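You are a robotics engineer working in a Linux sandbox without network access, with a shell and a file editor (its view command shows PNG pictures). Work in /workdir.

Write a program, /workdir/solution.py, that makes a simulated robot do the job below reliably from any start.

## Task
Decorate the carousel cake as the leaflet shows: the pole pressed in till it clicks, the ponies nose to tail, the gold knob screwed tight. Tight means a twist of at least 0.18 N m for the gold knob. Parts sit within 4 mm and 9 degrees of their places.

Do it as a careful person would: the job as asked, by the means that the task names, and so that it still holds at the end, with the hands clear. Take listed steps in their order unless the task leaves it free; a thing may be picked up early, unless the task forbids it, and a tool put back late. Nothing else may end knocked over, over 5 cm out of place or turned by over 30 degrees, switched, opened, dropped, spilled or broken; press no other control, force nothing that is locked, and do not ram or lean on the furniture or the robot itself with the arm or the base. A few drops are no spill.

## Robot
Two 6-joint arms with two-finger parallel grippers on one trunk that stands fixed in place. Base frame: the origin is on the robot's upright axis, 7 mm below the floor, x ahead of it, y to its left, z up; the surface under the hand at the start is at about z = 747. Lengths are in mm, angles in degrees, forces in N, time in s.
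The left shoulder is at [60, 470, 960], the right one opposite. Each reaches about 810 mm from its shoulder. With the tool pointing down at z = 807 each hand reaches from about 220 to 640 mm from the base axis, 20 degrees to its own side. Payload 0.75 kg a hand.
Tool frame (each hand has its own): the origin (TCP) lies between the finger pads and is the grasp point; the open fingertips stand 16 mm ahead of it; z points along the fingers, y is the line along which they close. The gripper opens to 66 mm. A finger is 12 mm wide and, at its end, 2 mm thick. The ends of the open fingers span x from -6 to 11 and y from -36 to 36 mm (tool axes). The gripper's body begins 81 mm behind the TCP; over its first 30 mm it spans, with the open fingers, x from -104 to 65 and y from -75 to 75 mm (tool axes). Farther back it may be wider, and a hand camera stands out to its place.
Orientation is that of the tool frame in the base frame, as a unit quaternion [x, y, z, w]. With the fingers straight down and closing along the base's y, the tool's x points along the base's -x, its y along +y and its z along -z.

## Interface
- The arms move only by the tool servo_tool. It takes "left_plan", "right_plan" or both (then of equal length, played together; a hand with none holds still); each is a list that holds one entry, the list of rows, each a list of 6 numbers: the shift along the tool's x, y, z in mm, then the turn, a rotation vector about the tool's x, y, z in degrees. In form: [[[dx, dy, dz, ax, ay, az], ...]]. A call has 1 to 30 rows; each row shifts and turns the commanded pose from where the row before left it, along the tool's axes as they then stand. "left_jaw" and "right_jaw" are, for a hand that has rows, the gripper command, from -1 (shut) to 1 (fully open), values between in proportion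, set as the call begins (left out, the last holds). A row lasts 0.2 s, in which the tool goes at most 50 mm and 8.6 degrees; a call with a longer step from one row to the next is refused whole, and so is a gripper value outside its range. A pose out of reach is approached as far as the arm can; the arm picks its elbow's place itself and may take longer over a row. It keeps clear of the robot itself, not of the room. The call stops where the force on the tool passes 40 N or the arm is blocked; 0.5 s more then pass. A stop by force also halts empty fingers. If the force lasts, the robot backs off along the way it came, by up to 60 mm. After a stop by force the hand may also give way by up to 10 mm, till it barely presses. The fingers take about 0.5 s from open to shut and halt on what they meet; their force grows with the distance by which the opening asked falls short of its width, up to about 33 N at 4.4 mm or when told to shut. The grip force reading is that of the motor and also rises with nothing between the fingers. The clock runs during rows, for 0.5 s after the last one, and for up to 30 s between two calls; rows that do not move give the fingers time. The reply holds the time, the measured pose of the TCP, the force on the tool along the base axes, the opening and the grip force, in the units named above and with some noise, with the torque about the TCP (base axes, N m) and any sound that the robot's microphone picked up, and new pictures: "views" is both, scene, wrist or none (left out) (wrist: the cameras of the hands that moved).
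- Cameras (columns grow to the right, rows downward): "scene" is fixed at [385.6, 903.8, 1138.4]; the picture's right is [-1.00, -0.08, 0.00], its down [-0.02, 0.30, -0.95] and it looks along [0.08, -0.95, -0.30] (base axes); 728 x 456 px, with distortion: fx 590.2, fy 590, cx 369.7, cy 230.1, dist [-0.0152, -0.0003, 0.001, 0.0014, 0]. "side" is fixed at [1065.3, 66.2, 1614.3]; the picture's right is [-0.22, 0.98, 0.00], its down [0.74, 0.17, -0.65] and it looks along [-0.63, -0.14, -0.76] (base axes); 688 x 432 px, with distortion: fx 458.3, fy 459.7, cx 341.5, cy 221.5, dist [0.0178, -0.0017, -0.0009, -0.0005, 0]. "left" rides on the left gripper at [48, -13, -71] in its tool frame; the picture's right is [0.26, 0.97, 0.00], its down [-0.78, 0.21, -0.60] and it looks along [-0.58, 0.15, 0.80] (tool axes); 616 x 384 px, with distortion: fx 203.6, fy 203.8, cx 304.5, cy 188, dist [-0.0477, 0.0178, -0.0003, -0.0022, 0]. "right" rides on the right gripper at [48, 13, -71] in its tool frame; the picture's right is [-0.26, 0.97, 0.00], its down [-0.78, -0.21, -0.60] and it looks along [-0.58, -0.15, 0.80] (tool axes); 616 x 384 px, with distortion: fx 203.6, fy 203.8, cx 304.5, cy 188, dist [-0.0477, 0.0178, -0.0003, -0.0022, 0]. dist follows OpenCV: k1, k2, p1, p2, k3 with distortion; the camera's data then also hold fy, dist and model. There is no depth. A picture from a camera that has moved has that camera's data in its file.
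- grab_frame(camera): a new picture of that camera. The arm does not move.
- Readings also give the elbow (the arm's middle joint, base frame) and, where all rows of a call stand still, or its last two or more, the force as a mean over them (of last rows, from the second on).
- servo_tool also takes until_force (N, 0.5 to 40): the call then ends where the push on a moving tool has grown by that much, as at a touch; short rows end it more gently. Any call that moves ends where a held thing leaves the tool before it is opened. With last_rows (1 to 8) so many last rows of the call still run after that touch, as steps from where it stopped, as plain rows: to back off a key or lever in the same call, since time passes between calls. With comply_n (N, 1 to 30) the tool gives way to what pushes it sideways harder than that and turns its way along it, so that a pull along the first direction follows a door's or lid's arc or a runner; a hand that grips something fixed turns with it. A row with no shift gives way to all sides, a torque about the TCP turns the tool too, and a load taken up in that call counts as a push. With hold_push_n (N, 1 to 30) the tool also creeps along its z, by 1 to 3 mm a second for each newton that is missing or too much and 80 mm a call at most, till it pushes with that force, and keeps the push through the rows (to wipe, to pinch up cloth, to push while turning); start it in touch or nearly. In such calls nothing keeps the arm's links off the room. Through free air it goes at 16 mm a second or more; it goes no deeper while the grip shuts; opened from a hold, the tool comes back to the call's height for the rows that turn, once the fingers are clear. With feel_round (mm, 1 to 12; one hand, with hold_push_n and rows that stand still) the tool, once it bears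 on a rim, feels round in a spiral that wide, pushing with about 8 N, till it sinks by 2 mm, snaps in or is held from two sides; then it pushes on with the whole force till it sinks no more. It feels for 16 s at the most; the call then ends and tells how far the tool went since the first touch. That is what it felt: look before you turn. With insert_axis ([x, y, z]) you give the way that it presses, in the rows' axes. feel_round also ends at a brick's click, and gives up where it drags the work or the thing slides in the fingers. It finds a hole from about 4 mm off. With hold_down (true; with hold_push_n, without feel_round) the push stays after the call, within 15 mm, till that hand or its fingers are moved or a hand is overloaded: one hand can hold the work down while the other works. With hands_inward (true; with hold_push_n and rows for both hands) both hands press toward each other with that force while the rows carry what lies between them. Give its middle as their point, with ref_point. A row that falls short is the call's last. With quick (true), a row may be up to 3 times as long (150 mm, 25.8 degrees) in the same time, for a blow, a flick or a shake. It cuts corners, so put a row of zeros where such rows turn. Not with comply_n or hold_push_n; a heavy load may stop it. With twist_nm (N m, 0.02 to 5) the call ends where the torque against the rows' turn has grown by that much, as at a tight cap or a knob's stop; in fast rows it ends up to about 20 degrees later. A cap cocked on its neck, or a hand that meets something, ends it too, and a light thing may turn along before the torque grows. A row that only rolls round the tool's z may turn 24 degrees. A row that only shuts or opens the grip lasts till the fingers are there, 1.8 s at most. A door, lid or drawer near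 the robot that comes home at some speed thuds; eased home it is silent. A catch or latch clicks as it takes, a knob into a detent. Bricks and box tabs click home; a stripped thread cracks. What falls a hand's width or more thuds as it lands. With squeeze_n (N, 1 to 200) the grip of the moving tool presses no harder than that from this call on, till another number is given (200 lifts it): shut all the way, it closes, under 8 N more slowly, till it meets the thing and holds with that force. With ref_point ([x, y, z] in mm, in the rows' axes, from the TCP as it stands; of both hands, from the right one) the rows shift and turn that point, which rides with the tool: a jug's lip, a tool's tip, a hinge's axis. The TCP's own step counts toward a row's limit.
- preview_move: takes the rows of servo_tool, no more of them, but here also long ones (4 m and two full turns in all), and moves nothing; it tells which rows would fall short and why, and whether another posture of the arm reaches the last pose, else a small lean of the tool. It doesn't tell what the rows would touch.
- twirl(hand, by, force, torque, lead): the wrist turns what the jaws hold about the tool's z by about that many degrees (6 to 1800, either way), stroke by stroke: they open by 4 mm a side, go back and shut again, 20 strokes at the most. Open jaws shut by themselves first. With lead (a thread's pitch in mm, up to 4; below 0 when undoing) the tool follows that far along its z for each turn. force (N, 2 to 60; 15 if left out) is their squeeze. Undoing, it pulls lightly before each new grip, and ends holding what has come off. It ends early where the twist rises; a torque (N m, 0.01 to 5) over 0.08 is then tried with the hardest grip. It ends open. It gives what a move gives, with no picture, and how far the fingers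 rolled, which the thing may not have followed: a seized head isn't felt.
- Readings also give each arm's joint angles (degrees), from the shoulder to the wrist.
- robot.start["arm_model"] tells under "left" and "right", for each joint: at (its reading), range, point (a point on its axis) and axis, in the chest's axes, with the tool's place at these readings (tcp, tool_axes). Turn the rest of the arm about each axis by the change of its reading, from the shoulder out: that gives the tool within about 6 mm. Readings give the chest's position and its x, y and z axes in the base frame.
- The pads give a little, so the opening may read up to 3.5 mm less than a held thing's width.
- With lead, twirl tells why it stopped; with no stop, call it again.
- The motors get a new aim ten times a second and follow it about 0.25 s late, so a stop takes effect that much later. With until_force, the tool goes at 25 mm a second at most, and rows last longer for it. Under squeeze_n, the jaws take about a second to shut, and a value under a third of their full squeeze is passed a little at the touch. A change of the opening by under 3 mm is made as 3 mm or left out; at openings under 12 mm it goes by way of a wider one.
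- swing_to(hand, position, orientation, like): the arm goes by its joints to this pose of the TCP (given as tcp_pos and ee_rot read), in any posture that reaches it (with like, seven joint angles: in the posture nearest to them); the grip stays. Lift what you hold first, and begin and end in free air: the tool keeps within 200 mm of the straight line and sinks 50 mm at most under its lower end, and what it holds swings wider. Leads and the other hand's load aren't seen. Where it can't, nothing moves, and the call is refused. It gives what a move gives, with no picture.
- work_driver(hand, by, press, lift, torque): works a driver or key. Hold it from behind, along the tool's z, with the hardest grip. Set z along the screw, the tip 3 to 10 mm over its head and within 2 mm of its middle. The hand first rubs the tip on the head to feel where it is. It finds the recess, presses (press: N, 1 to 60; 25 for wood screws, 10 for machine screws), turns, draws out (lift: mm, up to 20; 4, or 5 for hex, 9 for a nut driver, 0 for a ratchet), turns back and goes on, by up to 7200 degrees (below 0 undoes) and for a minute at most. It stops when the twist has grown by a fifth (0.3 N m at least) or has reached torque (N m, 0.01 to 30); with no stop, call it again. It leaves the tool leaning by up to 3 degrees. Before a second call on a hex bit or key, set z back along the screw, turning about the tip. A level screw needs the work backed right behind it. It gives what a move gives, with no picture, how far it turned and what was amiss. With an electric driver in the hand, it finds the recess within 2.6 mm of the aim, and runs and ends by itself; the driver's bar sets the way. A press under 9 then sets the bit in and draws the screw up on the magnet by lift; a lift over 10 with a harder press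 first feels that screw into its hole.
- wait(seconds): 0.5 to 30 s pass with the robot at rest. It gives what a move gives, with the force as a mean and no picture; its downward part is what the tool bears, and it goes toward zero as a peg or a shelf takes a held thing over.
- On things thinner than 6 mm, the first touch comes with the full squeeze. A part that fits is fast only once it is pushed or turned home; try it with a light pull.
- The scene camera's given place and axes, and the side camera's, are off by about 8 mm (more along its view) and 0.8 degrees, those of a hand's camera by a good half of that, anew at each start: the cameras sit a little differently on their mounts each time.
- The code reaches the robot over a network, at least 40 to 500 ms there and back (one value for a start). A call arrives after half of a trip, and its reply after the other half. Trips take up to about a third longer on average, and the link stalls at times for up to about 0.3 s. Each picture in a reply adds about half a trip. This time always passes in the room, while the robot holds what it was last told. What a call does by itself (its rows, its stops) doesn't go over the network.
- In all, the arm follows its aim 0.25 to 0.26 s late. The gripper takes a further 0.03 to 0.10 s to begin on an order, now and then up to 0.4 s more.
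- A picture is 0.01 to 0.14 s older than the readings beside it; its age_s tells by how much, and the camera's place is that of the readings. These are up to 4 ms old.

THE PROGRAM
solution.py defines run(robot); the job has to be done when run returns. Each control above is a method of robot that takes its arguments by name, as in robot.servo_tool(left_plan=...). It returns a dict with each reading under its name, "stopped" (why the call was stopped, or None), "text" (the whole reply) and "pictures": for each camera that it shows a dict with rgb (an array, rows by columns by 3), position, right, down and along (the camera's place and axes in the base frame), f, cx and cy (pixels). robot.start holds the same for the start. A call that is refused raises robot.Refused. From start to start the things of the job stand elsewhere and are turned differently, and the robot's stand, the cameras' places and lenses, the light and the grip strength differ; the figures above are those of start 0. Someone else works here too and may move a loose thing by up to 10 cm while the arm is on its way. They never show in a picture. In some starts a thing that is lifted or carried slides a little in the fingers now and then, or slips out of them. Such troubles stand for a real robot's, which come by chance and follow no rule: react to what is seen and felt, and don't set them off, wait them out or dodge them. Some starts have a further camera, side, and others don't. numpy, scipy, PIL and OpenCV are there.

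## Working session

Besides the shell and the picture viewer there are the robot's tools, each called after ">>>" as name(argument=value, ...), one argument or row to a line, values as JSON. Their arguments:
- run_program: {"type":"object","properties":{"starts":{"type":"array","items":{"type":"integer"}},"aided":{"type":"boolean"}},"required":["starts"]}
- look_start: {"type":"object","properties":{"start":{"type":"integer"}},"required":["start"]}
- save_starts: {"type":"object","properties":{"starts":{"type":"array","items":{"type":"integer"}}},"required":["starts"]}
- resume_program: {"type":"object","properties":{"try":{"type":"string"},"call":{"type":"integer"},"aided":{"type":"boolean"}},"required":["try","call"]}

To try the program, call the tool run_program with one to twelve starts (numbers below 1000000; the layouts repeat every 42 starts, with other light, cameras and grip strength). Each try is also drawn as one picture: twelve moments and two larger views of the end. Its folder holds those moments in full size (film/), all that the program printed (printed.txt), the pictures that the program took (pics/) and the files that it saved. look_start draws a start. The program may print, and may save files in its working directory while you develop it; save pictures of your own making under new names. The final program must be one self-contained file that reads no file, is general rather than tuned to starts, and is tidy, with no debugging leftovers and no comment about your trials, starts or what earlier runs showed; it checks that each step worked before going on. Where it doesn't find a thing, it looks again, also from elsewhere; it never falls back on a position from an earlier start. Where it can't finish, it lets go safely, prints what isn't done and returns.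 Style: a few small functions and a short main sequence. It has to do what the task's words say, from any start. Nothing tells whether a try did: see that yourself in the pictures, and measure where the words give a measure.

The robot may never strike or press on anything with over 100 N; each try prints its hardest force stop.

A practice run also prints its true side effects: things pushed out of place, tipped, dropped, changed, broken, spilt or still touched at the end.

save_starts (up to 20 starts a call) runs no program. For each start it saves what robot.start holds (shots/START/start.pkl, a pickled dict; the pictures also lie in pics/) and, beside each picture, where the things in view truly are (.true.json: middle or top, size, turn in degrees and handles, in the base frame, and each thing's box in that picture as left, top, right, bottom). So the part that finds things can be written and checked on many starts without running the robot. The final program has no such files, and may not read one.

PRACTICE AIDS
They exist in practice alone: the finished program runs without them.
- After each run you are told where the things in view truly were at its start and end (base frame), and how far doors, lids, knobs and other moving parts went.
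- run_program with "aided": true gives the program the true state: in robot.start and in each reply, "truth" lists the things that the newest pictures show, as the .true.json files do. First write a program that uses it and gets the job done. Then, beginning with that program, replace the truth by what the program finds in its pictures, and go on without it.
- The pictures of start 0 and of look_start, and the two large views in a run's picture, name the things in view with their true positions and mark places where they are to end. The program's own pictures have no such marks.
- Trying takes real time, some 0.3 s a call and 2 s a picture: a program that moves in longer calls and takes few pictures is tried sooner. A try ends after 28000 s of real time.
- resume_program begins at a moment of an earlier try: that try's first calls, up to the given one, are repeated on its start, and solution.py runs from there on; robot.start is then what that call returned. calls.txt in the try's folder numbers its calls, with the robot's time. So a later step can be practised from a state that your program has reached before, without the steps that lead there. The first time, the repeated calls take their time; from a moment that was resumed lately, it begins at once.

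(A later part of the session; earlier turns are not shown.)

View /workdir/runs/033_start14/film.png

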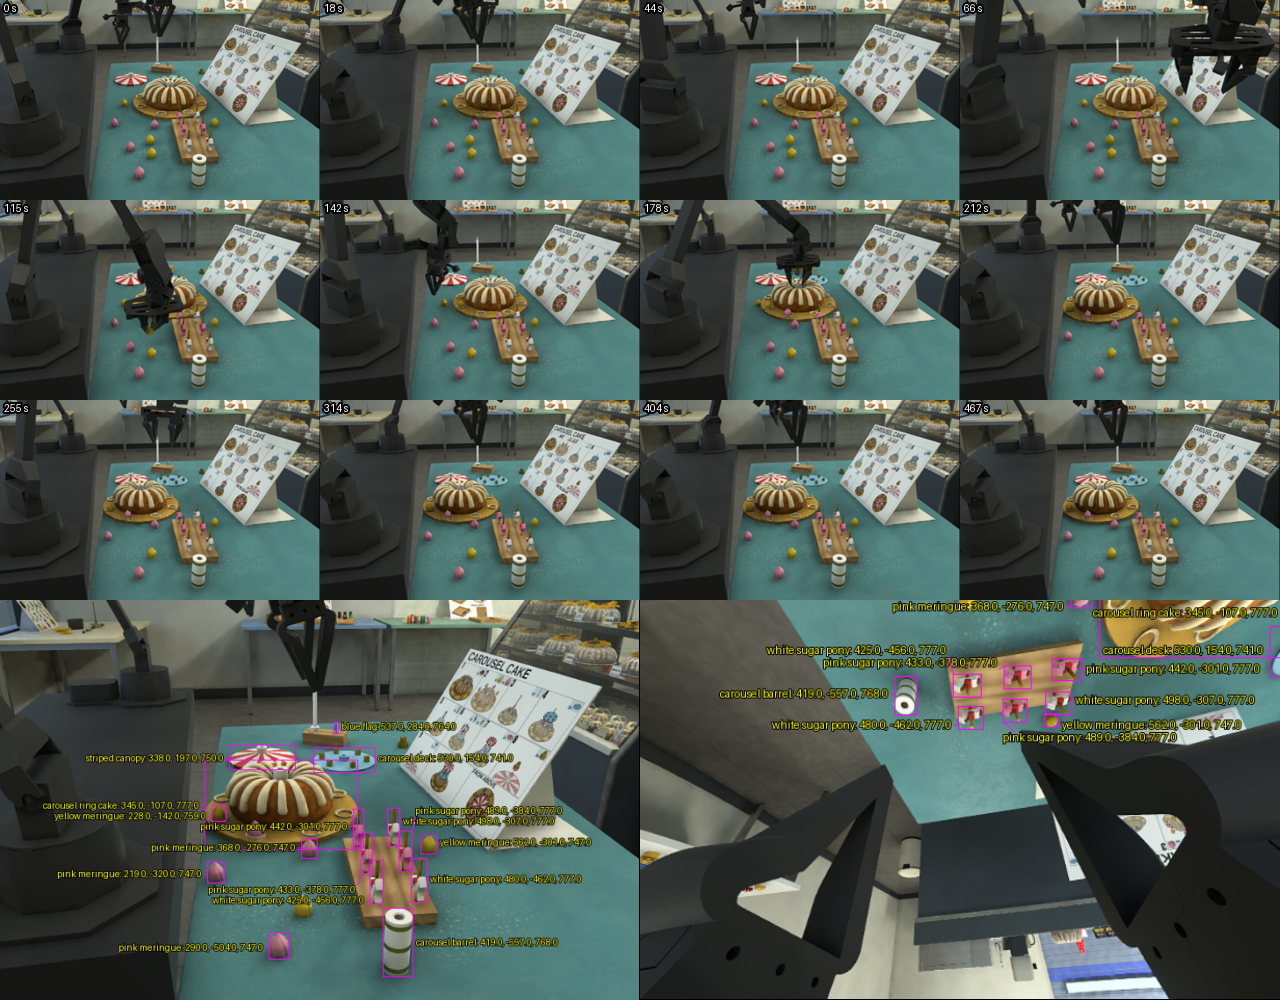

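```bash
cd /workdir && ./lg '033_start13' 0 9999 'settle|glide|STATE|locate .* 20 seen [0-9.]+ d |grasp|FOUND .*pony|TRUTH' | grep -Ev 'locate (cake|yellow meringue|pink meringue) 1 seen [0-9.]+ d ' | cut -c1-135
```

```text
[44] FOUND cake True [0.8 0.8] [488.8 35.7 746.4] tilt 0.0 yaw -0.9
[44] FOUND leaflet True [0.8 0.8] [689.7 7.0 747.2] tilt 0.0 yaw -2.3
[44] FOUND deck True [0.9 0.9] [585.3 288.2 745.4] tilt 0.0 yaw 20.4
[44] FOUND canopy True [0.9 0.9] [347.9 284.6 746.9] tilt 0.0 yaw 22.8
[44] FOUND rack True [0.8 0.8] [516.5 -259.7 745.5] tilt 0.0 yaw -4.9
[44] FOUND block True [0.8 0.8] [670.0 415.6 745.1] tilt 0.0 yaw -2.1
[44] FOUND barrel True [0.9 0.2] [292.8 -441.5 746.0] tilt 0.0 yaw 0.0
[44] FOUND knob True [0.9 0.9] [521.6 509.4 745.4] tilt 0.0 yaw 0.0
[44] FOUND pole True [0.9] [641.9 416.7 754.3] tilt 0.2 yaw 27.9
[44] FOUND flag True [0.9 0.9] [698.8 414.5 749.6] tilt 2.3 yaw -94.3
[44] FOUND pink meringue True [0.9 0.9] [416.9 -294.3 746.8] tilt 0.0 yaw 0.0
[44] FOUND yellow meringue True [0.9 0.9] [322.2 -236.0 747.1] tilt 0.0 yaw 0.0
[44] FOUND pink meringue True [0.9 0.9] [390.3 -364.1 746.5] tilt 0.0 yaw 0.0
[44] FOUND yellow meringue True [0.9 0.9] [402.5 -234.7 746.9] tilt 0.0 yaw 0.0
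[44] FOUND pink meringue True [0.9 0.9] [317.5 151.0 747.9] tilt 0.0 yaw 0.0
[44] FOUND yellow meringue True [0.9 0.9] [376.4 -437.4 746.7] tilt 0.0 yaw 0.0
[44] FOUND pink meringue True [0.9 0.8] [612.5 -172.2 746.3] tilt 0.0 yaw 0.0
[44] FOUND yellow meringue True [0.8 0.8] [306.0 -387.6 746.8] tilt 0.0 yaw -0.0
[44] PLAN yellow meringue 2 cost 4.2 right lean 21 h 12 from [322. -236. 747.] to cake [375. -9. 758.] turn -143
[65] locate yellow meringue 1 seen 0.5 FAILED d [-1.7 -0.6 1.2] dtilt 2.4 at [371.9 -9.0 761.4] tilt 2.8 yaw -143.4
[65] TROUBLE the yellow meringue is not where it should be
[107] locate cake 20 seen 0.8 d [0.7 0.6 -0.7] dtilt 0.0 at [488.4 35.6 746.7] tilt 0.0 yaw -0.9
[107] locate leaflet 20 seen 0.8 d [-0.2 0.2 0.2] dtilt 0.0 at [689.4 7.2 747.5] tilt 0.0 yaw -2.3
[107] locate deck 20 seen 0.9 d [-0.1 0.0 -0.0] dtilt 0.0 at [585.1 288.3 745.4] tilt 0.0 yaw 20.4
[107] locate canopy 20 seen 0.9 d [-0.4 -0.0 0.2] dtilt 0.0 at [347.5 284.6 747.2] tilt 0.0 yaw 23.0
[107] locate rack 20 seen 0.9 d [-0.0 -0.2 0.0] dtilt 0.0 at [516.4 -259.9 745.5] tilt 0.0 yaw -4.8
[107] locate block 20 seen 0.9 d [-0.0 0.1 -0.1] dtilt 0.0 at [669.9 415.8 744.9] tilt 0.0 yaw -2.2
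[107] locate barrel 20 seen 0.9 d [0.3 -0.4 0.1] dtilt 0.0 at [293.1 -442. 746.2] tilt 0.0 yaw 0.0
[107] locate knob 20 seen 0.9 d [0.1 -0.0 -0.2] dtilt 0.0 at [521.7 509.4 745.1] tilt 0.0 yaw 0.0
[107] locate pole 20 seen 0.9 d [-0.3 0.0 0.1] dtilt 0.1 at [641.5 417.0 754.2] tilt 0.2 yaw 27.8
[107] locate flag 20 seen 0.9 d [0. 0.3 0.1] dtilt 0.4 at [698.7 415.0 749.6] tilt 2.7 yaw -93.5
[107] locate pink pony 20 seen 0.8 d [-0.0 0.2 0.1] dtilt 0.3 at [494.6 -179.8 750.6] tilt 3.4 yaw -95.3
[107] locate white pony 20 seen 0.8 d [-0.0 0.2 0.1] dtilt 0.1 at [481.1 -335.3 751.0] tilt 3.6 yaw -95.2
[107] locate pink pony 20 seen 0.9 d [0.0 0.0 0.1] dtilt 0.2 at [488.0 -257.7 750.8] tilt 3.2 yaw -95.6
[107] locate white pony 20 seen 0.8 d [-0.0 -0.0 0.0] dtilt 0.2 at [550.2 -184.3 750.1] tilt 3.8 yaw -94.3
[107] locate pink pony 20 seen 0.8 d [0.1 0.0 0.1] dtilt 0.3 at [543.9 -262.4 750.2] tilt 3.4 yaw -95.5
[107] locate white pony 20 seen 0.8 d [-0.4 0.4 0.3] dtilt 0.3 at [537.3 -340.0 750.0] tilt 3.7 yaw -94.4
[107] locate pink meringue 20 seen 0.9 d [-0.0 -0.2 -0.0] dtilt 0.0 at [416.9 -294.6 746.8] tilt 0.0 yaw -0.0
[107] locate yellow meringue 20 seen 0.8 d [-1.1 -0.9 0.2] dtilt 0.3 at [373.3 -8.8 759.7] tilt 0.3 yaw -143.3
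[107] locate pink meringue 20 seen 0.9 d [0.1 -0.1 -0.0] dtilt 0.0 at [390.4 -364.2 746.5] tilt 0.0 yaw 0.0
[107] locate yellow meringue 20 seen 0.9 d [-0.1 -0.0 -0.2] dtilt 0.0 at [402.4 -234.8 746.7] tilt 0.0 yaw 0.0
[107] locate pink meringue 20 seen 0.9 d [-0.1 -0.1 0.2] dtilt 0.0 at [317.3 150.9 748.2] tilt 0.0 yaw 0.0
[107] locate yellow meringue 20 seen 0.9 d [0.0 -0.2 0.1] dtilt 0.0 at [376.5 -437.7 746.9] tilt 0.0 yaw 0.0
[107] locate pink meringue 20 seen 0.8 d [0.0 -0.0 -0.2] dtilt 0.0 at [612.5 -172.3 746.0] tilt 0.0 yaw 0.0
[107] locate yellow meringue 20 seen 0.9 d [0.2 -0.4 0.0] dtilt 0.0 at [306.2 -388.0 746.9] tilt 0.0 yaw -0.0
[107] sits True [-1.3 0.6 1.0 -0.2 0.3 -142.4]
[107] PLAN pink meringue 2 cost 5.6 right lean 42 h 13 from [317. 151. 748.] to cake [440. -77. 759.] turn 44
[120] locate cake 1 seen 0.5 FAILED d [1.0 0.5 -1.2] dtilt 0.0 at [489.4 36.2 745.4] tilt 0.0 yaw -0.9
[120] TROUBLE the cake is not where it should be
[175] locate cake 20 seen 0.8 d [0.1 -0.0 -0.1] dtilt 0.0 at [488.6 35.6 746.5] tilt 0.0 yaw -0.9
[175] locate leaflet 20 seen 0.8 d [0.2 0.0 -0.1] dtilt 0.0 at [689.6 7.3 747.3] tilt 0.0 yaw -2.3
[175] locate deck 20 seen 0.9 d [0.1 -0.2 -0.1] dtilt 0.0 at [585.3 288.1 745.3] tilt 0.0 yaw 20.4
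[175] locate canopy 20 seen 0.8 d [0.2 0.0 0.0] dtilt 0.0 at [347.7 284.6 747.2] tilt 0.0 yaw 22.9
[175] locate rack 20 seen 0.9 d [-0.0 0.1 -0.2] dtilt 0.0 at [516.3 -259.8 745.3] tilt 0.0 yaw -4.8
[175] locate block 20 seen 0.9 d [0.2 -0.4 -0.2] dtilt 0.0 at [670.1 415.4 744.7] tilt 0.0 yaw -2.2
[175] locate barrel 20 seen 0.8 d [-0.1 0.2 0.2] dtilt 0.0 at [293.0 -441.7 746.4] tilt 0.0 yaw 0.0
[175] locate knob 20 seen 0.9 d [0.1 -0.3 0.1] dtilt 0.0 at [521.8 509.1 745.2] tilt 0.0 yaw 0.0
[175] locate pole 20 seen 0.9 d [0.0 -0. 0.2] dtilt 0.1 at [641.8 416.6 754.2] tilt 0.2 yaw 27.8
[175] locate flag 20 seen 0.9 d [0.2 0.1 0.0] dtilt 0.3 at [699.1 414.8 749.4] tilt 2.9 yaw -93.6
[175] locate pink pony 20 seen 0.8 d [-0.3 -0.2 0.4] dtilt 0.3 at [494.0 -179.9 750.9] tilt 3.4 yaw -95.1
[175] locate white pony 20 seen 0.8 d [-0.1 0.0 0.2] dtilt 0.1 at [481. -335.2 751.0] tilt 3.8 yaw -95.2
[175] locate pink pony 20 seen 0.8 d [-0.2 -0.0 0.3] dtilt 0.2 at [487.7 -257.7 750.9] tilt 3.4 yaw -95.8
[175] locate white pony 20 seen 0.8 d [-0.2 -0.1 0.3] dtilt 0.4 at [549.8 -184.3 750.3] tilt 3.9 yaw -94.4
[175] locate pink pony 20 seen 0.8 d [-0.3 0.3 0.4] dtilt 0.5 at [543.5 -261.9 750.4] tilt 3.9 yaw -94.4
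[175] locate white pony 20 seen 0.8 d [-0.2 -0.0 0.4] dtilt 0.1 at [537.1 -339.9 750.3] tilt 3.7 yaw -95.1
[175] locate pink meringue 20 seen 0.9 d [-0.0 -0.0 0.0] dtilt 0.0 at [416.8 -294.7 746.8] tilt 0.0 yaw -0.0
[175] locate yellow meringue 20 seen 0.7 d [-0.3 0.4 -0.0] dtilt 0.4 at [373.0 -8.3 759.6] tilt 0.6 yaw -143.4
[175] locate pink meringue 20 seen 0.8 d [-0.1 0.1 0.2] dtilt 0.0 at [390.2 -364.0 746.7] tilt 0.0 yaw 0.0
[175] locate yellow meringue 20 seen 0.9 d [0.1 -0.0 0.1] dtilt 0.0 at [402.5 -234.9 746.9] tilt 0.0 yaw 0.0
[175] locate pink meringue 20 seen 0.9 d [-0.1 -0.3 -0.6] dtilt 0.0 at [318.7 151.2 748.4] tilt 0.0 yaw -0.4
[175] locate yellow meringue 20 seen 0.9 d [0.0 -0.0 0.1] dtilt 0.0 at [376.5 -437.7 747.0] tilt 0.0 yaw 0.0
[175] locate pink meringue 20 seen 0.9 d [-0.2 -0.1 -0.0] dtilt 0.0 at [612.3 -172.4 745.9] tilt 0.0 yaw 0.0
[175] locate yellow meringue 20 seen 0.9 d [0.0 0.1 0.1] dtilt 0.0 at [306.2 -387.9 747.0] tilt 0.0 yaw -0.0
[175] sits False [-124.7 226.0 -10.2 -0. -0. 0.4]
[175] PLAN pink meringue 2 cost 5.6 right lean 42 h 13 from [319. 151. 748.] to cake [440. -77. 759.] turn 45
[190] locate cake 1 seen 0.5 FAILED d [0.8 0.5 -0.9] dtilt 0.0 at [489.3 36.1 745.7] tilt 0.0 yaw -0.9
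[190] TROUBLE the cake is not where it should be
[246] locate cake 20 seen 0.9 d [0.0 -0.0 0.1] dtilt 0.0 at [488.6 35.5 746.6] tilt 0.0 yaw -0.9
[246] locate leaflet 20 seen 0.8 d [-0.4 0.1 0.9] dtilt 0.0 at [689.2 7.4 748.2] tilt 0.0 yaw -2.3
[246] locate deck 20 seen 0.9 d [-0.1 0.0 0.3] dtilt 0.0 at [585.2 288.1 745.7] tilt 0.0 yaw 20.3
[246] locate canopy 20 seen 0.9 d [-0.1 -0.1 0.2] dtilt 0.0 at [347.6 284.4 747.5] tilt 0.0 yaw 22.9
[246] locate rack 20 seen 0.9 d [0.0 0.1 0.1] dtilt 0.0 at [516.4 -259.7 745.5] tilt 0.0 yaw -4.8
[246] locate block 20 seen 0.9 d [-0.1 0.2 0.5] dtilt 0.0 at [670.0 415.6 745.2] tilt 0.0 yaw -2.2
[246] locate barrel 20 seen 0.9 d [-0.1 -0.0 -0.2] dtilt 0.0 at [292.9 -441.7 746.2] tilt 0.0 yaw 0.0
[246] locate knob 20 seen 0.9 d [-0.2 -0.1 0.2] dtilt 0.0 at [521.6 508.9 745.5] tilt 0.0 yaw 0.0
[246] locate pole 20 seen 0.9 d [-0.3 -0.1 -0.0] dtilt 0.1 at [641.4 416.7 754.7] tilt 0.1 yaw 27.8
[246] locate flag 20 seen 0.9 d [-0.3 -0.0 0.1] dtilt 0.1 at [698.7 415. 750.1] tilt 2.9 yaw -93.1
[246] locate pink pony 20 seen 0.8 d [0.0 0.0 -0.2] dtilt 0.1 at [494.3 -179.7 750.9] tilt 3.5 yaw -96.0
[246] locate white pony 20 seen 0.9 d [0.0 -0.1 0.0] dtilt 0.2 at [481.0 -335.1 751.2] tilt 3.6 yaw -95.5
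[246] locate pink pony 20 seen 0.8 d [-0.1 0.1 0.1] dtilt 0.2 at [487.6 -257.3 751.2] tilt 3.5 yaw -95.7
[246] locate white pony 20 seen 0.8 d [-0.0 0.2 0.2] dtilt 0.1 at [549.8 -183.9 750.6] tilt 4.0 yaw -94.4
[246] locate pink pony 20 seen 0.8 d [0.1 -0.1 0.1] dtilt 0.4 at [543.7 -261.9 750.7] tilt 3.5 yaw -94.9
[246] locate white pony 20 seen 0.8 d [0.0 0.1 0.1] dtilt 0.1 at [537.1 -339.6 750.5] tilt 3.7 yaw -94.7
[246] locate pink meringue 20 seen 0.9 d [0.0 0.0 -0.2] dtilt 0.0 at [416.9 -294.6 746.6] tilt 0.0 yaw -0.0
[246] locate yellow meringue 20 seen 0.8 d [-0.0 -0.4 0.0] dtilt 0.3 at [373.0 -8.9 759.7] tilt 0.7 yaw -143.3
[246] locate pink meringue 20 seen 0.9 d [-0.0 -0.0 -0.0] dtilt 0.0 at [390.2 -364.1 746.6] tilt 0.0 yaw 0.0
[246] locate yellow meringue 20 seen 0.9 d [-0.0 0.0 -0.0] dtilt 0.0 at [402.4 -234.8 746.8] tilt 0.0 yaw 0.0
[246] locate pink meringue 20 seen 0.9 d [0.0 -0.4 0.0] dtilt 0.0 at [319.8 149.4 748.6] tilt 0.0 yaw -0.7
[246] locate yellow meringue 20 seen 0.9 d [0.0 0.0 -0.2] dtilt 0.0 at [376.5 -437.7 746.8] tilt 0.0 yaw 0.0
[246] locate pink meringue 20 seen 0.8 d [0.2 0.4 0.1] dtilt 0.0 at [612.6 -172. 746.1] tilt 0.0 yaw 0.0
[246] locate yellow meringue 20 seen 0.9 d [-0.2 -0.1 -0.1] dtilt 0.0 at [306.0 -388.0 746.9] tilt 0.0 yaw -0.0
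[246] sits False [-123.6 224.3 -10.0 -0. -0. 0.1]
[246] PLAN pink meringue 2 cost 5.5 right lean 42 h 13 from [320. 149. 749.] to cake [440. -77. 759.] turn 45
[262] locate cake 1 seen 0.5 FAILED d [1. 0.4 -0.8] dtilt 0.0 at [489.6 35.9 745.8] tilt 0.0 yaw -1.0
[262] TROUBLE the cake is not where it should be
[319] locate cake 20 seen 0.8 d [-0.0 0.2 -0.0] dtilt 0.0 at [488.6 35.7 746.6] tilt 0.0 yaw -0.8
[319] locate leaflet 20 seen 0.7 d [0.2 0.1 -0.1] dtilt 0.0 at [689.4 7.6 748.0] tilt 0.0 yaw -2.3
[319] locate deck 20 seen 0.9 d [0.0 0.2 -0.2] dtilt 0.0 at [585.2 288.3 745.4] tilt 0.0 yaw 20.4
[319] locate canopy 20 seen 0.9 d [-0.1 0.2 -0.1] dtilt 0.0 at [347.5 284.7 747.4] tilt 0.0 yaw 23.0
[319] locate rack 20 seen 0.9 d [0.0 -0.1 0.0] dtilt 0.0 at [516.4 -259.8 745.5] tilt 0.0 yaw -4.8
[319] locate block 20 seen 0.9 d [-0.2 0.1 -0.1] dtilt 0.0 at [669.7 415.7 745.0] tilt 0.0 yaw -2.2
[319] locate barrel 20 seen 0.9 d [-0.0 -0.2 -0.1] dtilt 0.0 at [292.8 -441.9 746.1] tilt 0.0 yaw 0.0
[319] locate knob 20 seen 0.9 d [-0.1 0.3 -0.0] dtilt 0.0 at [521.5 509.3 745.4] tilt 0.0 yaw 0.0
[319] locate pole 20 seen 0.9 d [0.2 0.1 -0.1] dtilt 0.1 at [641.3 416.9 754.4] tilt 0.2 yaw 27.8
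[319] locate flag 20 seen 0.9 d [-0. 0.1 -0.0] dtilt 0.1 at [698.4 415.2 749.9] tilt 2.8 yaw -93.9
[319] locate pink pony 20 seen 0.8 d [0.0 0.1 0.1] dtilt 0.2 at [494.4 -179.7 751.0] tilt 3.5 yaw -95.5
[319] locate white pony 20 seen 0.8 d [0.0 0.1 0.] dtilt 0.1 at [481.1 -335.1 751.2] tilt 3.7 yaw -95.1
[319] locate pink pony 20 seen 0.9 d [0.2 0.0 -0.0] dtilt 0.2 at [487.9 -257.4 751.1] tilt 3.6 yaw -95.9
[319] locate white pony 20 seen 0.8 d [0.1 -0.1 -0.1] dtilt 0.2 at [550.0 -184.2 750.5] tilt 3.8 yaw -94.6
[319] locate pink pony 20 seen 0.8 d [-0.0 0.1 -0.0] dtilt 0.1 at [543.7 -262.0 750.7] tilt 3.7 yaw -94.6
[319] locate white pony 20 seen 0.8 d [-0.0 -0.1 -0.0] dtilt 0.3 at [537.0 -339.9 750.6] tilt 3.5 yaw -95.0
[319] locate pink meringue 20 seen 0.9 d [0.0 0.0 0.1] dtilt 0.0 at [417.0 -294.5 746.7] tilt 0.0 yaw -0.0
[319] locate yellow meringue 20 seen 0.8 d [-0.1 -0.3 -0.0] dtilt 0.3 at [372.9 -9.1 759.5] tilt 1.0 yaw -143.3
[319] locate pink meringue 20 seen 0.9 d [0.0 0.0 -0.1] dtilt 0.0 at [390.3 -364.1 746.5] tilt 0.0 yaw 0.0
[319] locate yellow meringue 20 seen 0.9 d [0.0 -0.0 -0.0] dtilt 0.0 at [402.5 -234.9 746.7] tilt 0.0 yaw 0.0
[319] locate pink meringue 20 seen 0.9 d [0.2 0.0 0.0] dtilt 0.0 at [318.6 148.9 748.6] tilt 0.0 yaw -0.7
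[319] locate yellow meringue 20 seen 0.9 d [-0.1 -0.0 -0.1] dtilt 0.0 at [376.3 -437.7 746.7] tilt 0.0 yaw -0.0
[319] locate pink meringue 20 seen 0.8 d [0.1 -0.4 -0.1] dtilt 0.0 at [612.7 -172.4 746.0] tilt 0.0 yaw 0.0
[319] locate yellow meringue 20 seen 0.9 d [0.0 -0.1 0.] dtilt 0.0 at [306.0 -388.2 746.9] tilt 0.0 yaw -0.0
[319] sits False [-124.7 223.8 -10.0 0. -0. 0.1]
[319] PLAN pink meringue 2 cost 5.5 right lean 35 h 12 from [319. 149. 749.] to cake [440. -77. 759.] turn 22
[321] locate pink meringue 1 seen 0.0 FAILED d [-0.7 -1.1 -0.3] dtilt 0.0 at [317.8 147.8 748.2] tilt 0.0 yaw -0.7
[321] TROUBLE the pink meringue is not where it should be
[365] locate cake 20 seen 0.8 d [-0.0 -0.0 -0.0] dtilt 0.0 at [488.5 35.7 746.5] tilt 0.0 yaw -0.9
[365] locate leaflet 20 seen 0.8 d [0.1 -0.1 -0.3] dtilt 0.0 at [689.5 7.4 747.7] tilt 0.0 yaw -2.3
[365] locate deck 20 seen 0.9 d [-0.1 0.1 0.2] dtilt 0.0 at [585.1 288.5 745.6] tilt 0.0 yaw 20.4
[365] locate canopy 20 seen 0.9 d [-0.0 0.0 -0.0] dtilt 0.0 at [347.5 284.7 747.3] tilt 0.0 yaw 23.0
[365] locate rack 20 seen 0.9 d [0.1 0.1 -0.1] dtilt 0.0 at [516.5 -259.7 745.3] tilt 0.0 yaw -4.8
[365] locate block 20 seen 0.9 d [0.0 0.1 0.1] dtilt 0.0 at [669.8 415.9 745.2] tilt 0.0 yaw -2.2
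[365] locate barrel 20 seen 0.8 d [0.0 0.1 0.0] dtilt 0.0 at [292.8 -441.8 746.1] tilt 0.0 yaw 0.0
[365] locate knob 20 seen 0.9 d [-0.0 0.2 -0.1] dtilt 0.0 at [521.4 509.5 745.3] tilt 0.0 yaw 0.0
[365] locate pole 20 seen 0.9 d [-0.0 -0.0 0.0] dtilt 0.0 at [641.3 417.0 754.5] tilt 0.2 yaw 27.8
[365] locate flag 20 seen 0.9 d [-0.0 -0.1 0.0] dtilt 0.1 at [698.4 415.2 750.0] tilt 2.9 yaw -94.5
[365] locate pink pony 20 seen 0.8 d [0.3 -0.0 0.1] dtilt 0.2 at [494.8 -179.6 751.0] tilt 3.4 yaw -95.3
[365] locate white pony 20 seen 0.8 d [-0.2 -0.3 -0.0] dtilt 0.3 at [481.0 -335.3 751.0] tilt 3.7 yaw -95.5
[365] locate pink pony 20 seen 0.8 d [-0.0 -0.1 -0.0] dtilt 0.2 at [488.0 -257.4 750.9] tilt 3.5 yaw -95.7
[365] locate white pony 20 seen 0.8 d [-0.0 -0.0 0.1] dtilt 0.1 at [550.0 -184.1 750.6] tilt 3.9 yaw -94.7
[365] locate pink pony 20 seen 0.8 d [0.1 -0.1 0.0] dtilt 0.0 at [543.9 -262.0 750.5] tilt 3.7 yaw -94.5
[365] locate white pony 20 seen 0.9 d [0.2 -0.1 -0.1] dtilt 0.1 at [537.4 -339.9 750.3] tilt 3.6 yaw -94.8
[365] locate pink meringue 20 seen 0.9 d [-0.0 -0.0 -0.0] dtilt 0.0 at [417.0 -294.6 746.6] tilt 0.0 yaw -0.0
[365] locate yellow meringue 20 seen 0.8 d [-0.1 0.2 -0.1] dtilt 0.2 at [372.7 -8.8 759.3] tilt 1.2 yaw -143.3
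[365] locate pink meringue 20 seen 0.9 d [-0.1 -0.1 0.0] dtilt 0.0 at [390.2 -364.2 746.6] tilt 0.0 yaw 0.0
[365] locate yellow meringue 20 seen 0.9 d [0.1 0.1 -0.1] dtilt 0.0 at [402.6 -234.8 746.6] tilt 0.0 yaw 0.0
[365] locate pink meringue 20 seen 0.0 FAILED d [-0.2 0.4 0.1] dtilt 0.0 at [318.3 149.4 748.7] tilt 0.0 yaw -0.7
< truncated lines 155-174 >
...gue 2 cost 4.2 left lean 21 h 12 from [278. 177. 748.] to cake [395. 104. 758.] turn 22
[514] sits True [0.1 -0.7 1.0 -0.0 0.2 29.6]
[514] PLAN yellow meringue 2 cost 4.3 right lean 21 h 12 from [306. -388. 747.] to cake [393. -119. 757.] turn -165
[535] locate yellow meringue 1 seen 0.4 FAILED d [0.2 -0.6 1.2] dtilt 0.9 at [393.1 -122.7 761.6] tilt 1.1 yaw -165.5
[535] TROUBLE the yellow meringue is not where it should be
[577] locate cake 20 seen 0.8 d [-0.6 0.8 -0.6] dtilt 0.0 at [347. -7.7 747.0] tilt 0.0 yaw -0.4
[577] locate leaflet 20 seen 0.8 d [-0.2 -0.0 0.1] dtilt 0.0 at [689.2 7.3 747.8] tilt 0.0 yaw -2.3
[577] locate deck 20 seen 0.9 d [0.2 -0.3 -0.0] dtilt 0.0 at [585.3 288.1 745.6] tilt 0.0 yaw 20.4
[577] locate canopy 20 seen 0.9 d [0.0 -0.1 0.0] dtilt 0.0 at [347.5 284.6 747.4] tilt 0.0 yaw 23.0
[577] locate rack 20 seen 0.9 d [-0.2 -0.0 0.3] dtilt 0.0 at [516.3 -259.7 745.7] tilt 0.0 yaw -4.9
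[577] locate block 20 seen 0.9 d [0.3 -0.3 -0.2] dtilt 0.0 at [670.1 415.5 744.9] tilt 0.0 yaw -2.1
[577] locate barrel 20 seen 0.9 d [0.1 0.0 0.1] dtilt 0.0 at [292.9 -441.8 746.2] tilt 0.0 yaw 0.0
[577] locate knob 20 seen 0.9 d [0.1 -0.1 0.1] dtilt 0.0 at [521.5 509.3 745.5] tilt 0.0 yaw 0.0
[577] locate pole 20 seen 0.9 d [0.0 0.1 -0.0] dtilt 0.1 at [641.8 416.7 754.2] tilt 0.1 yaw 27.9
[577] locate flag 20 seen 0.9 d [-0.0 0.1 -0.0] dtilt 0.1 at [698.8 414.9 749.7] tilt 2.9 yaw -92.9
[577] locate pink pony 20 seen 0.8 d [-0.3 -0.0 -0.2] dtilt 0.4 at [494.3 -179.7 751.1] tilt 3.7 yaw -95.5
[577] locate white pony 20 seen 0.8 d [0.1 0.1 0.0] dtilt 0.2 at [480.9 -335.1 751.4] tilt 3.7 yaw -95.2
[577] locate pink pony 20 seen 0.8 d [-0.0 -0.1 0.0] dtilt 0.2 at [487.7 -257.6 751.2] tilt 3.4 yaw -96.0
[577] locate white pony 20 seen 0.8 d [0.0 -0. -0.0] dtilt 0.2 at [549.9 -184.2 750.9] tilt 3.9 yaw -94.3
[577] locate pink pony 20 seen 0.8 d [0.1 -0. 0.0] dtilt 0.3 at [543.8 -262.0 750.9] tilt 3.6 yaw -94.8
[577] locate white pony 20 seen 0.8 d [-0.0 0.0 0.0] dtilt 0.1 at [537.1 -339.9 750.7] tilt 3.5 yaw -94.9
[577] locate pink meringue 20 seen 0.8 d [0.4 -0.0 -0.6] dtilt 0.4 at [460.3 -55.5 759.2] tilt 0.8 yaw -150.6
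[577] locate yellow meringue 20 seen 0.7 d [-0.5 -0.5 0.2] dtilt 0.1 at [231.0 -53.9 760.0] tilt 1.1 yaw -142.8
[577] locate pink meringue 20 seen 0.8 d [0.1 0.2 -0.0] dtilt 0.0 at [390.3 -363.9 746.5] tilt 0.0 yaw 0.0
[577] locate yellow meringue 20 seen 0.6 d [-1.1 -0.0 -0.0] dtilt 0.1 at [459.1 39.7 759.7] tilt 0.2 yaw -142.7
[577] locate pink meringue 20 seen 0.8 d [0.0 1.2 -0.1] dtilt 0.3 at [299.4 -119.5 759.7] tilt 1.0 yaw -30.3
[577] locate yellow meringue 20 seen 0.9 d [0.1 -0.0 0.2] dtilt 0.0 at [376.5 -437.6 746.8] tilt 0.0 yaw 0.0
[577] locate pink meringue 20 seen 0.8 d [-0.8 -0.4 -0.3] dtilt 0.1 at [393.8 103.7 759.7] tilt 0.1 yaw 29.3
[577] locate yellow meringue 20 seen 0.7 d [0.3 0.5 0.0] dtilt 0.3 at [392.6 -120.6 759.8] tilt 0.2 yaw -165.5
[577] sits True [-0.4 0.5 0.7 0.2 0.0 -165.1]
[596] CAKE at [458.7 13.9 745.4]
[596] PLAN yellow meringue 2 cost 234.4 right lean 35 h 12 from [377. -438. 747.] to cake [416. 129. 757.] turn -55
[596] PLAN yellow meringue 5 cost 7.5 right lean 7 h 11 from [377. -438. 747.] to robot's plinth [266. -4. 746.] turn -158
[623] sits False [-145.2 -136.2 -9.2 0. -0. -155.5]
[623] PLAN yellow meringue 2 cost 4.2 left lean 21 h 12 from [266. -2. 748.] to cake [416. 129. 757.] turn 36
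[643] sits True [-0.0 -1.4 1.0 0.3 -0.1 -119.7]
[643] PLAN pink meringue 2 cost 5.1 right lean 42 h 13 from [390. -364. 747.] to cake [345. 66. 756.] turn -106
[664] sits True [-0. -0.7 0.4 0.4 -0.4 -105.0]
[664] PLAN pole 2 cost 3.5 left lean 28 h 44 from [642. 417. 754.] to cake [458. 12. 815.] turn -45
[667] locate pole 1 seen 0.8 d [-2. 0.3 -0.3] dtilt 0.2 at [639.8 417.0 753.8] tilt 0.3 yaw 27.9
[677] locate pole 1 seen 0.7 d [-0.2 0.7 -0.2] dtilt 0.9 at [458.2 14.4 845.7] tilt 1.8 yaw -17.2
[692] REPLY servo_tool {'heard': 'snap'} None
[696] locate pole 1 seen 0.6 d [1.5 -1.8 0.7] dtilt 0.2 at [456.2 16.3 813.2] tilt 1.3 yaw -16.8
[696] sits True [-1.1 0.6 0.8 0.5 1.1 -15.]
[696] PLAN deck 2 cost 4.1 left lean 28 h 13 from [585. 288. 746.] to pole [457. 16. 846.] turn -82
[700] locate pole 2 seen 0.8 d [0.6 -1.6 -1.4] dtilt 0.2 at [457.9 13.9 810.9] tilt 0.2 yaw -1.8
[702] locate deck 1 seen 0.9 d [-1.6 0.4 -1.4] dtilt 0.0 at [583.7 288.6 744.1] tilt 0.0 yaw 20.4
[713] locate deck 1 seen 0.8 d [0.0 -0.0 0.0] dtilt 0.4 at [458.4 15.5 997.4] tilt 1.5 yaw -62.1
[745] follow deck True [0.9 0.3] [457.4 14.3 846.5] tilt 0.4 yaw -62.3
[745] deck yaw -62.3
[745] sits True [-0.6 0.3 1.5 0.0 0.2 -60.4]
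[745] PLAN barrel 2 cost 2.8 right lean 35 h 57 from [293. -442. 746.] to pole [458. 14. 861.] turn -39
[748] locate barrel 1 seen 0.6 d [1.2 -2.0 -1.0] dtilt 0.0 at [294.1 -443.8 745.2] tilt 0.0 yaw 0.0
[759] locate barrel 1 seen 0.8 d [0.4 1.5 -0.4] dtilt 1.6 at [460.1 16.2 991.4] tilt 1.7 yaw -39.4
[759] locate pole 1 seen 0.8 d [-0.6 -0.0 -0.] dtilt 0.6 at [457.2 13.9 810.9] tilt 0.6 yaw -1.8
[779] locate barrel 1 seen 0.9 d [-0.4 -0.8 1.9] dtilt 1.3 at [456.6 13.1 865.0] tilt 2.0 yaw -39.2
[779] sits False [-0.4 -0.3 4.1 1.4 -0.3 -37.4]
[779] PLAN barrel 2 cost 2.6 left lean 28 h 57 from [457. 13. 865.] to pole [457. 13. 861.] turn -8
[782] locate barrel 1 seen 0.9 d [-0.1 0.2 -0.1] dtilt 2.6 at [456.6 13.3 864.8] tilt 1.5 yaw -39.2
[789] REPLY servo_tool {'heard': 'thud'} None
[792] locate barrel 1 seen 0.8 d [2.3 -1.2 -1.1] dtilt 3.3 at [458.9 11. 990.0] tilt 2.9 yaw -46.9
[792] locate pole 1 seen 0.0 FAILED d [0.4 0.9 -0.0] dtilt 1.5 at [457.7 14.8 810.9] tilt 1.0 yaw -1.8
[792] TROUBLE the pole is not where it should be
[796] locate barrel 1 seen 0.8 d [0.5 -0.2 -1.2] dtilt 0.5 at [455.1 8.1 998.5] tilt 2.0 yaw -39.4
[796] locate pole 1 seen 0.0 FAILED d [3.0 -0.4 0.4] dtilt 5.5 at [460.3 13.5 811.4] tilt 5.3 yaw -1.8
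[796] TROUBLE the pole is not where it should be
[797] REPLY servo_tool {'heard': 'thud, thud'} None
[798] REPLY servo_tool {'heard': 'thud'} None
[839] locate cake 20 seen 0.0 FAILED d [0.0 -0.1 0.3] dtilt 0.0 at [457.4 15.4 744.7] tilt 0.0 yaw -0.9
[839] TROUBLE the cake is not where it should be
[839] locate leaflet 20 seen 0.8 d [0.1 0.1 -2.0] dtilt 0.0 at [689.4 7.5 745.8] tilt 0.0 yaw -2.3
[839] follow deck False [0.0 0.0] [456.5 14.0 846.5] tilt 0.7 yaw -62.3
[839] deck yaw -62.3
[839] TROUBLE the deck is not where it should be
[839] locate canopy 20 seen 0.0 FAILED d [2.7 3. 1.6] dtilt 0.0 at [350.3 287.6 749.0] tilt 0.0 yaw 19.2
[839] TROUBLE the canopy is not where it should be
[839] locate rack 20 seen 0.9 d [-0.4 0.0 -0.0] dtilt 0.0 at [515.8 -259.7 745.6] tilt 0.0 yaw -4.8
[839] locate block 20 seen 0.9 d [-1.5 -0.1 0.1] dtilt 0.0 at [668.6 415.4 745.0] tilt 0.0 yaw -2.2
[839] locate barrel 20 seen 0.0 FAILED d [-2.2 2.2 0.5] dtilt 7.1 at [454.9 15.7 861.5] tilt 7.3 yaw -47.0
[839] TROUBLE the barrel is not where it should be
[839] locate knob 20 seen 0.6 d [-0.4 -0.5 0.0] dtilt 0.0 at [521.1 508.7 745.5] tilt 0.0 yaw 0.0
[839] locate pole 20 seen 0.0 FAILED d [-0.9 0.5 -0.2] dtilt 1.6 at [456.3 14.5 810.7] tilt 1.3 yaw -1.8
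[839] TROUBLE the pole is not where it should be
[839] locate flag 20 seen 0.9 d [0.0 -0.1 0.1] dtilt 0.5 at [697.3 414.6 749.9] tilt 3.3 yaw -94.1
[839] locate pink pony 20 seen 0.8 d [0.2 0.0 0.2] dtilt 0.4 at [493.9 -179.6 751.3] tilt 3.6 yaw -96.2
[839] locate white pony 20 seen 0.8 d [-0.2 0.1 -0.0] dtilt 0.3 at [480.3 -335. 751.3] tilt 3.9 yaw -95.7
[839] locate pink pony 20 seen 0.8 d [0.3 0.0 0.0] dtilt 0.3 at [487.6 -257.5 751.2] tilt 3.3 yaw -96.2
[839] locate white pony 20 seen 0.8 d [-0.0 0.2 -0.1] dtilt 0.1 at [549.3 -183.8 750.7] tilt 4.0 yaw -95.3
[839] locate pink pony 20 seen 0.8 d [0.0 0.0 -0.1] dtilt 0.2 at [543.4 -261.9 750.7] tilt 3.6 yaw -94.6
[839] locate white pony 20 seen 0.8 d [0.0 0.2 0.1] dtilt 0.1 at [536.7 -339.6 750.8] tilt 3.5 yaw -94.8
[839] locate pink meringue 20 seen 0.0 FAILED d [0.0 -0.0 -0.0] dtilt 0.0 at [569.5 -35.0 756.6] tilt 0.8 yaw -152.0
[839] TROUBLE the pink meringue is not where it should be
[839] locate yellow meringue 20 seen 0.0 FAILED d [0.0 0.0 0.] dtilt 0.0 at [340.2 -27.6 757.4] tilt 1.1 yaw -144.3
[839] TROUBLE the yellow meringue is not where it should be
[839] locate pink meringue 20 seen 0.0 FAILED d [-0.1 0.1 0.0] dtilt 0.0 at [345.6 65.3 756.8] tilt 0.6 yaw -106.8
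[839] TROUBLE the pink meringue is not where it should be
[839] locate yellow meringue 20 seen 0.0 FAILED d [0. 0. 0.] dtilt 0.0 at [570.6 60.3 757.1] tilt 0.2 yaw -144.2
[839] TROUBLE the yellow meringue is not where it should be
[839] locate pink meringue 20 seen 0.0 FAILED d [0.5 0.1 0.0] dtilt 0.1 at [407.5 -94.8 757.1] tilt 0.9 yaw -31.7
[839] TROUBLE the pink meringue is not where it should be
[839] locate yellow meringue 20 seen 0.0 FAILED d [0. -0.0 0.] dtilt 0.0 at [414.0 128.6 757.4] tilt 0.3 yaw -121.5
[839] TROUBLE the yellow meringue is not where it should be
[839] locate pink meringue 20 seen 0.0 FAILED d [0.0 -0.0 0.0] dtilt 0.0 at [507.0 125.9 757.1] tilt 0.1 yaw 27.8
[839] TROUBLE the pink meringue is not where it should be
[839] locate yellow meringue 20 seen 0.0 FAILED d [0.2 -1.9 -0.4] dtilt 0.3 at [500.4 -100.3 756.7] tilt 0.4 yaw -166.9
[839] TROUBLE the yellow meringue is not where it should be
[839] FOUND cake True [0.6 0.6] [452.2 323.9 747.9] tilt 0.0 yaw -0.5
[839] FOUND canopy False [0.1 0.1] [347.5 284.6 747.4] tilt 0.0 yaw 23.0
[839] FOUND barrel False [0.5 0.1] [452.0 321.8 864.4] tilt 0.6 yaw -45.5
[839] FOUND barrel True [0.6 0.5] [697.6 -192.5 761.5] tilt 90.6 yaw 88.0
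[881] locate cake 20 seen 0.8 d [0.2 -0.0 -0.1] dtilt 0.0 at [452.5 323.9 747.8] tilt 0.0 yaw -0.4
[881] locate leaflet 20 seen 0.8 d [0.7 -0.1 -1.1] dtilt 0.0 at [690.1 7.3 744.6] tilt 0.0 yaw -2.3
[881] follow deck True [0.9 0.9] [452.9 323.1 848.6] tilt 0.1 yaw -61.1
[881] deck yaw -61.1
[881] locate rack 20 seen 0.9 d [0.4 -0.2 0.1] dtilt 0.0 at [516.2 -259.9 745.8] tilt 0.0 yaw -4.8
[881] locate block 20 seen 0.9 d [-0.0 0.2 0.3] dtilt 0.0 at [668.6 415.6 745.4] tilt 0.0 yaw -2.1
[881] locate barrel 20 seen 0.6 d [-0.1 2.5 -1.0] dtilt 1.7 at [697.5 -190. 760.5] tilt 92.3 yaw 88.3
[881] locate knob 20 seen 0.9 d [0.5 0.2 -0.5] dtilt 0.0 at [521.7 509.0 744.9] tilt 0.0 yaw 0.0
[881] locate pole 20 seen 0.9 d [0.2 1.6 -0.7] dtilt 0.5 at [452.7 323.9 813.6] tilt 0.2 yaw -0.4
[881] locate flag 20 seen 0.9 d [-0.1 0.2 0.2] dtilt 0.3 at [697.1 415.1 750.5] tilt 3.7 yaw -94.3
[881] locate pink pony 20 seen 0.8 d [-0.1 -0.0 -0.2] dtilt 0.3 at [494.2 -179.9 751.2] tilt 3.5 yaw -95.8
[881] locate white pony 20 seen 0.8 d [0.0 0.3 -0.3] dtilt 0.2 at [480.7 -334.8 751.0] tilt 4.1 yaw -95.5
[881] locate pink pony 20 seen 0.8 d [-0.5 0.5 -0.4] dtilt 0.8 at [487.4 -257.1 750.9] tilt 3.8 yaw -95.7
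[881] locate white pony 20 seen 0.8 d [0.2 -0.1 0.1] dtilt 0.3 at [549.9 -184.2 750.9] tilt 3.8 yaw -95.6
[881] locate pink pony 20 seen 0.8 d [-0.2 -0.1 -0.2] dtilt 0.3 at [543.6 -262.3 750.6] tilt 3.3 yaw -94.9
[881] locate white pony 20 seen 0.8 d [-0.1 -0.0 -0.4] dtilt 0.3 at [537. -339.9 750.5] tilt 3.4 yaw -94.8
[881] locate pink meringue 20 seen 0.4 FAILED d [-0.7 0.0 -0.1] dtilt 0.4 at [565.1 276.0 759.9] tilt 0.9 yaw -150.6
[881] TROUBLE the pink meringue is not where it should be
[881] locate yellow meringue 20 seen 0.7 d [1.2 -1.0 0.0] dtilt 0.2 at [337.7 276.8 760.9] tilt 1.0 yaw -142.9
[881] locate pink meringue 20 seen 0.7 d [-0.3 0.1 -0.0] dtilt 0.3 at [339.4 371.0 760.1] tilt 0.8 yaw -105.5
[881] locate yellow meringue 20 seen 0.5 FAILED d [2.6 1.9 -0.1] dtilt 0.1 at [567.4 373.2 760.4] tilt 0.4 yaw -142.8
[881] TROUBLE the yellow meringue is not where it should be
[881] locate pink meringue 20 seen 0.6 d [-0.5 -0.2 -0.1] dtilt 0.9 at [404.2 211.9 760.4] tilt 1.8 yaw -30.4
[881] locate yellow meringue 20 seen 0.6 d [0.6 -0.1 -2.5] dtilt 0.9 at [407.1 435.8 758.3] tilt 0.8 yaw -120.2
[881] locate pink meringue 20 seen 0.7 d [0.7 1.9 -0.2] dtilt 0.2 at [500.2 437.3 760.3] tilt 0.3 yaw 29.2
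[881] locate yellow meringue 20 seen 0.6 d [-0.9 -1.3 0.1] dtilt 0.4 at [497.0 209.6 760.7] tilt 0.4 yaw -165.5
[881] FOUND canopy False [0.0 0.0] [347.5 284.6 747.4] tilt 0.0 yaw 23.0
[923] locate cake 20 seen 0.8 d [-0.0 0.2 -0.6] dtilt 0.0 at [452.4 324.1 747.1] tilt 0.0 yaw -0.5
[923] locate leaflet 20 seen 0.8 d [-0.4 -0.2 0.1] dtilt 0.0 at [689.6 7.0 744.8] tilt 0.0 yaw -2.3
[923] follow deck True [0.9 0.9] [452.9 323.2 847.6] tilt 0.1 yaw -61.1
[923] deck yaw -61.1
[923] locate rack 20 seen 0.9 d [0.1 0.1 -0.5] dtilt 0.0 at [516.4 -259.8 745.3] tilt 0.0 yaw -4.9
[923] locate block 20 seen 0.9 d [0.1 0.1 -0.8] dtilt 0.0 at [668.7 415.7 744.6] tilt 0.0 yaw -2.2
[923] locate barrel 20 seen 0.6 d [-0.0 -1.6 -0.5] dtilt 0.1 at [697.4 -191.6 760.] tilt 92.3 yaw 88.1
[923] locate knob 20 seen 0.9 d [-1. -0.1 -0.1] dtilt 0.0 at [520.7 508.8 744.8] tilt 0.0 yaw 0.0
[923] locate pole 20 seen 0.8 d [-0.2 -0.4 -0.3] dtilt 0.2 at [452.5 323.6 812.5] tilt 0.3 yaw -0.5
[923] locate flag 20 seen 0.9 d [0.1 0.4 -0.3] dtilt 0.2 at [697.4 415.6 749.3] tilt 3.8 yaw -94.6
[923] locate pink pony 20 seen 0.8 d [-0.3 0.1 -0.4] dtilt 0.1 at [494.1 -179.5 750.3] tilt 3.5 yaw -96.1
[923] locate white pony 20 seen 0.8 d [0.1 -0.6 0.4] dtilt 0.4 at [480.9 -335.3 751.0] tilt 3.7 yaw -96.0
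[923] locate pink pony 20 seen 0.8 d [0. -0.6 0.4] dtilt 0.3 at [487.6 -257.7 750.9] tilt 3.5 yaw -96.4
[923] locate white pony 20 seen 0.8 d [-0.7 0.5 -0.5] dtilt 0.6 at [549.3 -183.6 749.9] tilt 4.2 yaw -94.9
[923] locate pink pony 20 seen 0.8 d [-0.2 -0.2 0.4] dtilt 0.3 at [543.5 -262.5 750.6] tilt 3.4 yaw -95.2
[923] locate white pony 20 seen 0.8 d [0.0 -0.2 0.4] dtilt 0.0 at [537.1 -340.1 750.5] tilt 3.5 yaw -95.3
[923] locate pink meringue 20 seen 0.6 d [0.7 0.0 0.0] dtilt 0.1 at [566.4 276.1 759.4] tilt 0.8 yaw -150.7
[923] locate yellow meringue 20 seen 0.5 FAILED d [0.5 0.3 -0.2] dtilt 0.4 at [338.1 277.6 760.0] tilt 0.6 yaw -143.0
[923] TROUBLE the yellow meringue is not where it should be
[923] locate pink meringue 20 seen 0.0 FAILED d [0. 0. 0.] dtilt 0.0 at [339.4 371.3 759.4] tilt 0.8 yaw -105.5
[923] TROUBLE the pink meringue is not where it should be
[923] locate yellow meringue 20 seen 0.6 d [-1.6 -0.6 -0.0] dtilt 0.1 at [563.2 370.7 759.8] tilt 0.2 yaw -142.9
[923] locate pink meringue 20 seen 0.6 d [-0.3 0.3 0.0] dtilt 0.1 at [403.7 212.5 759.7] tilt 1.8 yaw -30.5
[923] locate yellow meringue 20 seen 0.0 FAILED d [0. 0. 0.] dtilt 0.0 at [407.2 436.1 757.6] tilt 0.8 yaw -120.2
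[923] TROUBLE the yellow meringue is not where it should be
[923] locate pink meringue 20 seen 0.6 d [-0.3 -0.8 -0.2] dtilt 1.9 at [499.9 436.6 759.4] tilt 2.3 yaw 29.1
[923] locate yellow meringue 20 seen 0.6 d [-0.6 0.1 -0.0] dtilt 0.1 at [496.1 209.9 759.9] tilt 0.5 yaw -165.6
[923] FOUND canopy False [0.1 0.1] [347.5 284.6 747.4] tilt 0.0 yaw 23.0
[923] TROUBLE the canopy is nowhere to be seen
[924] END 1496s cpu 312 mem 213
```

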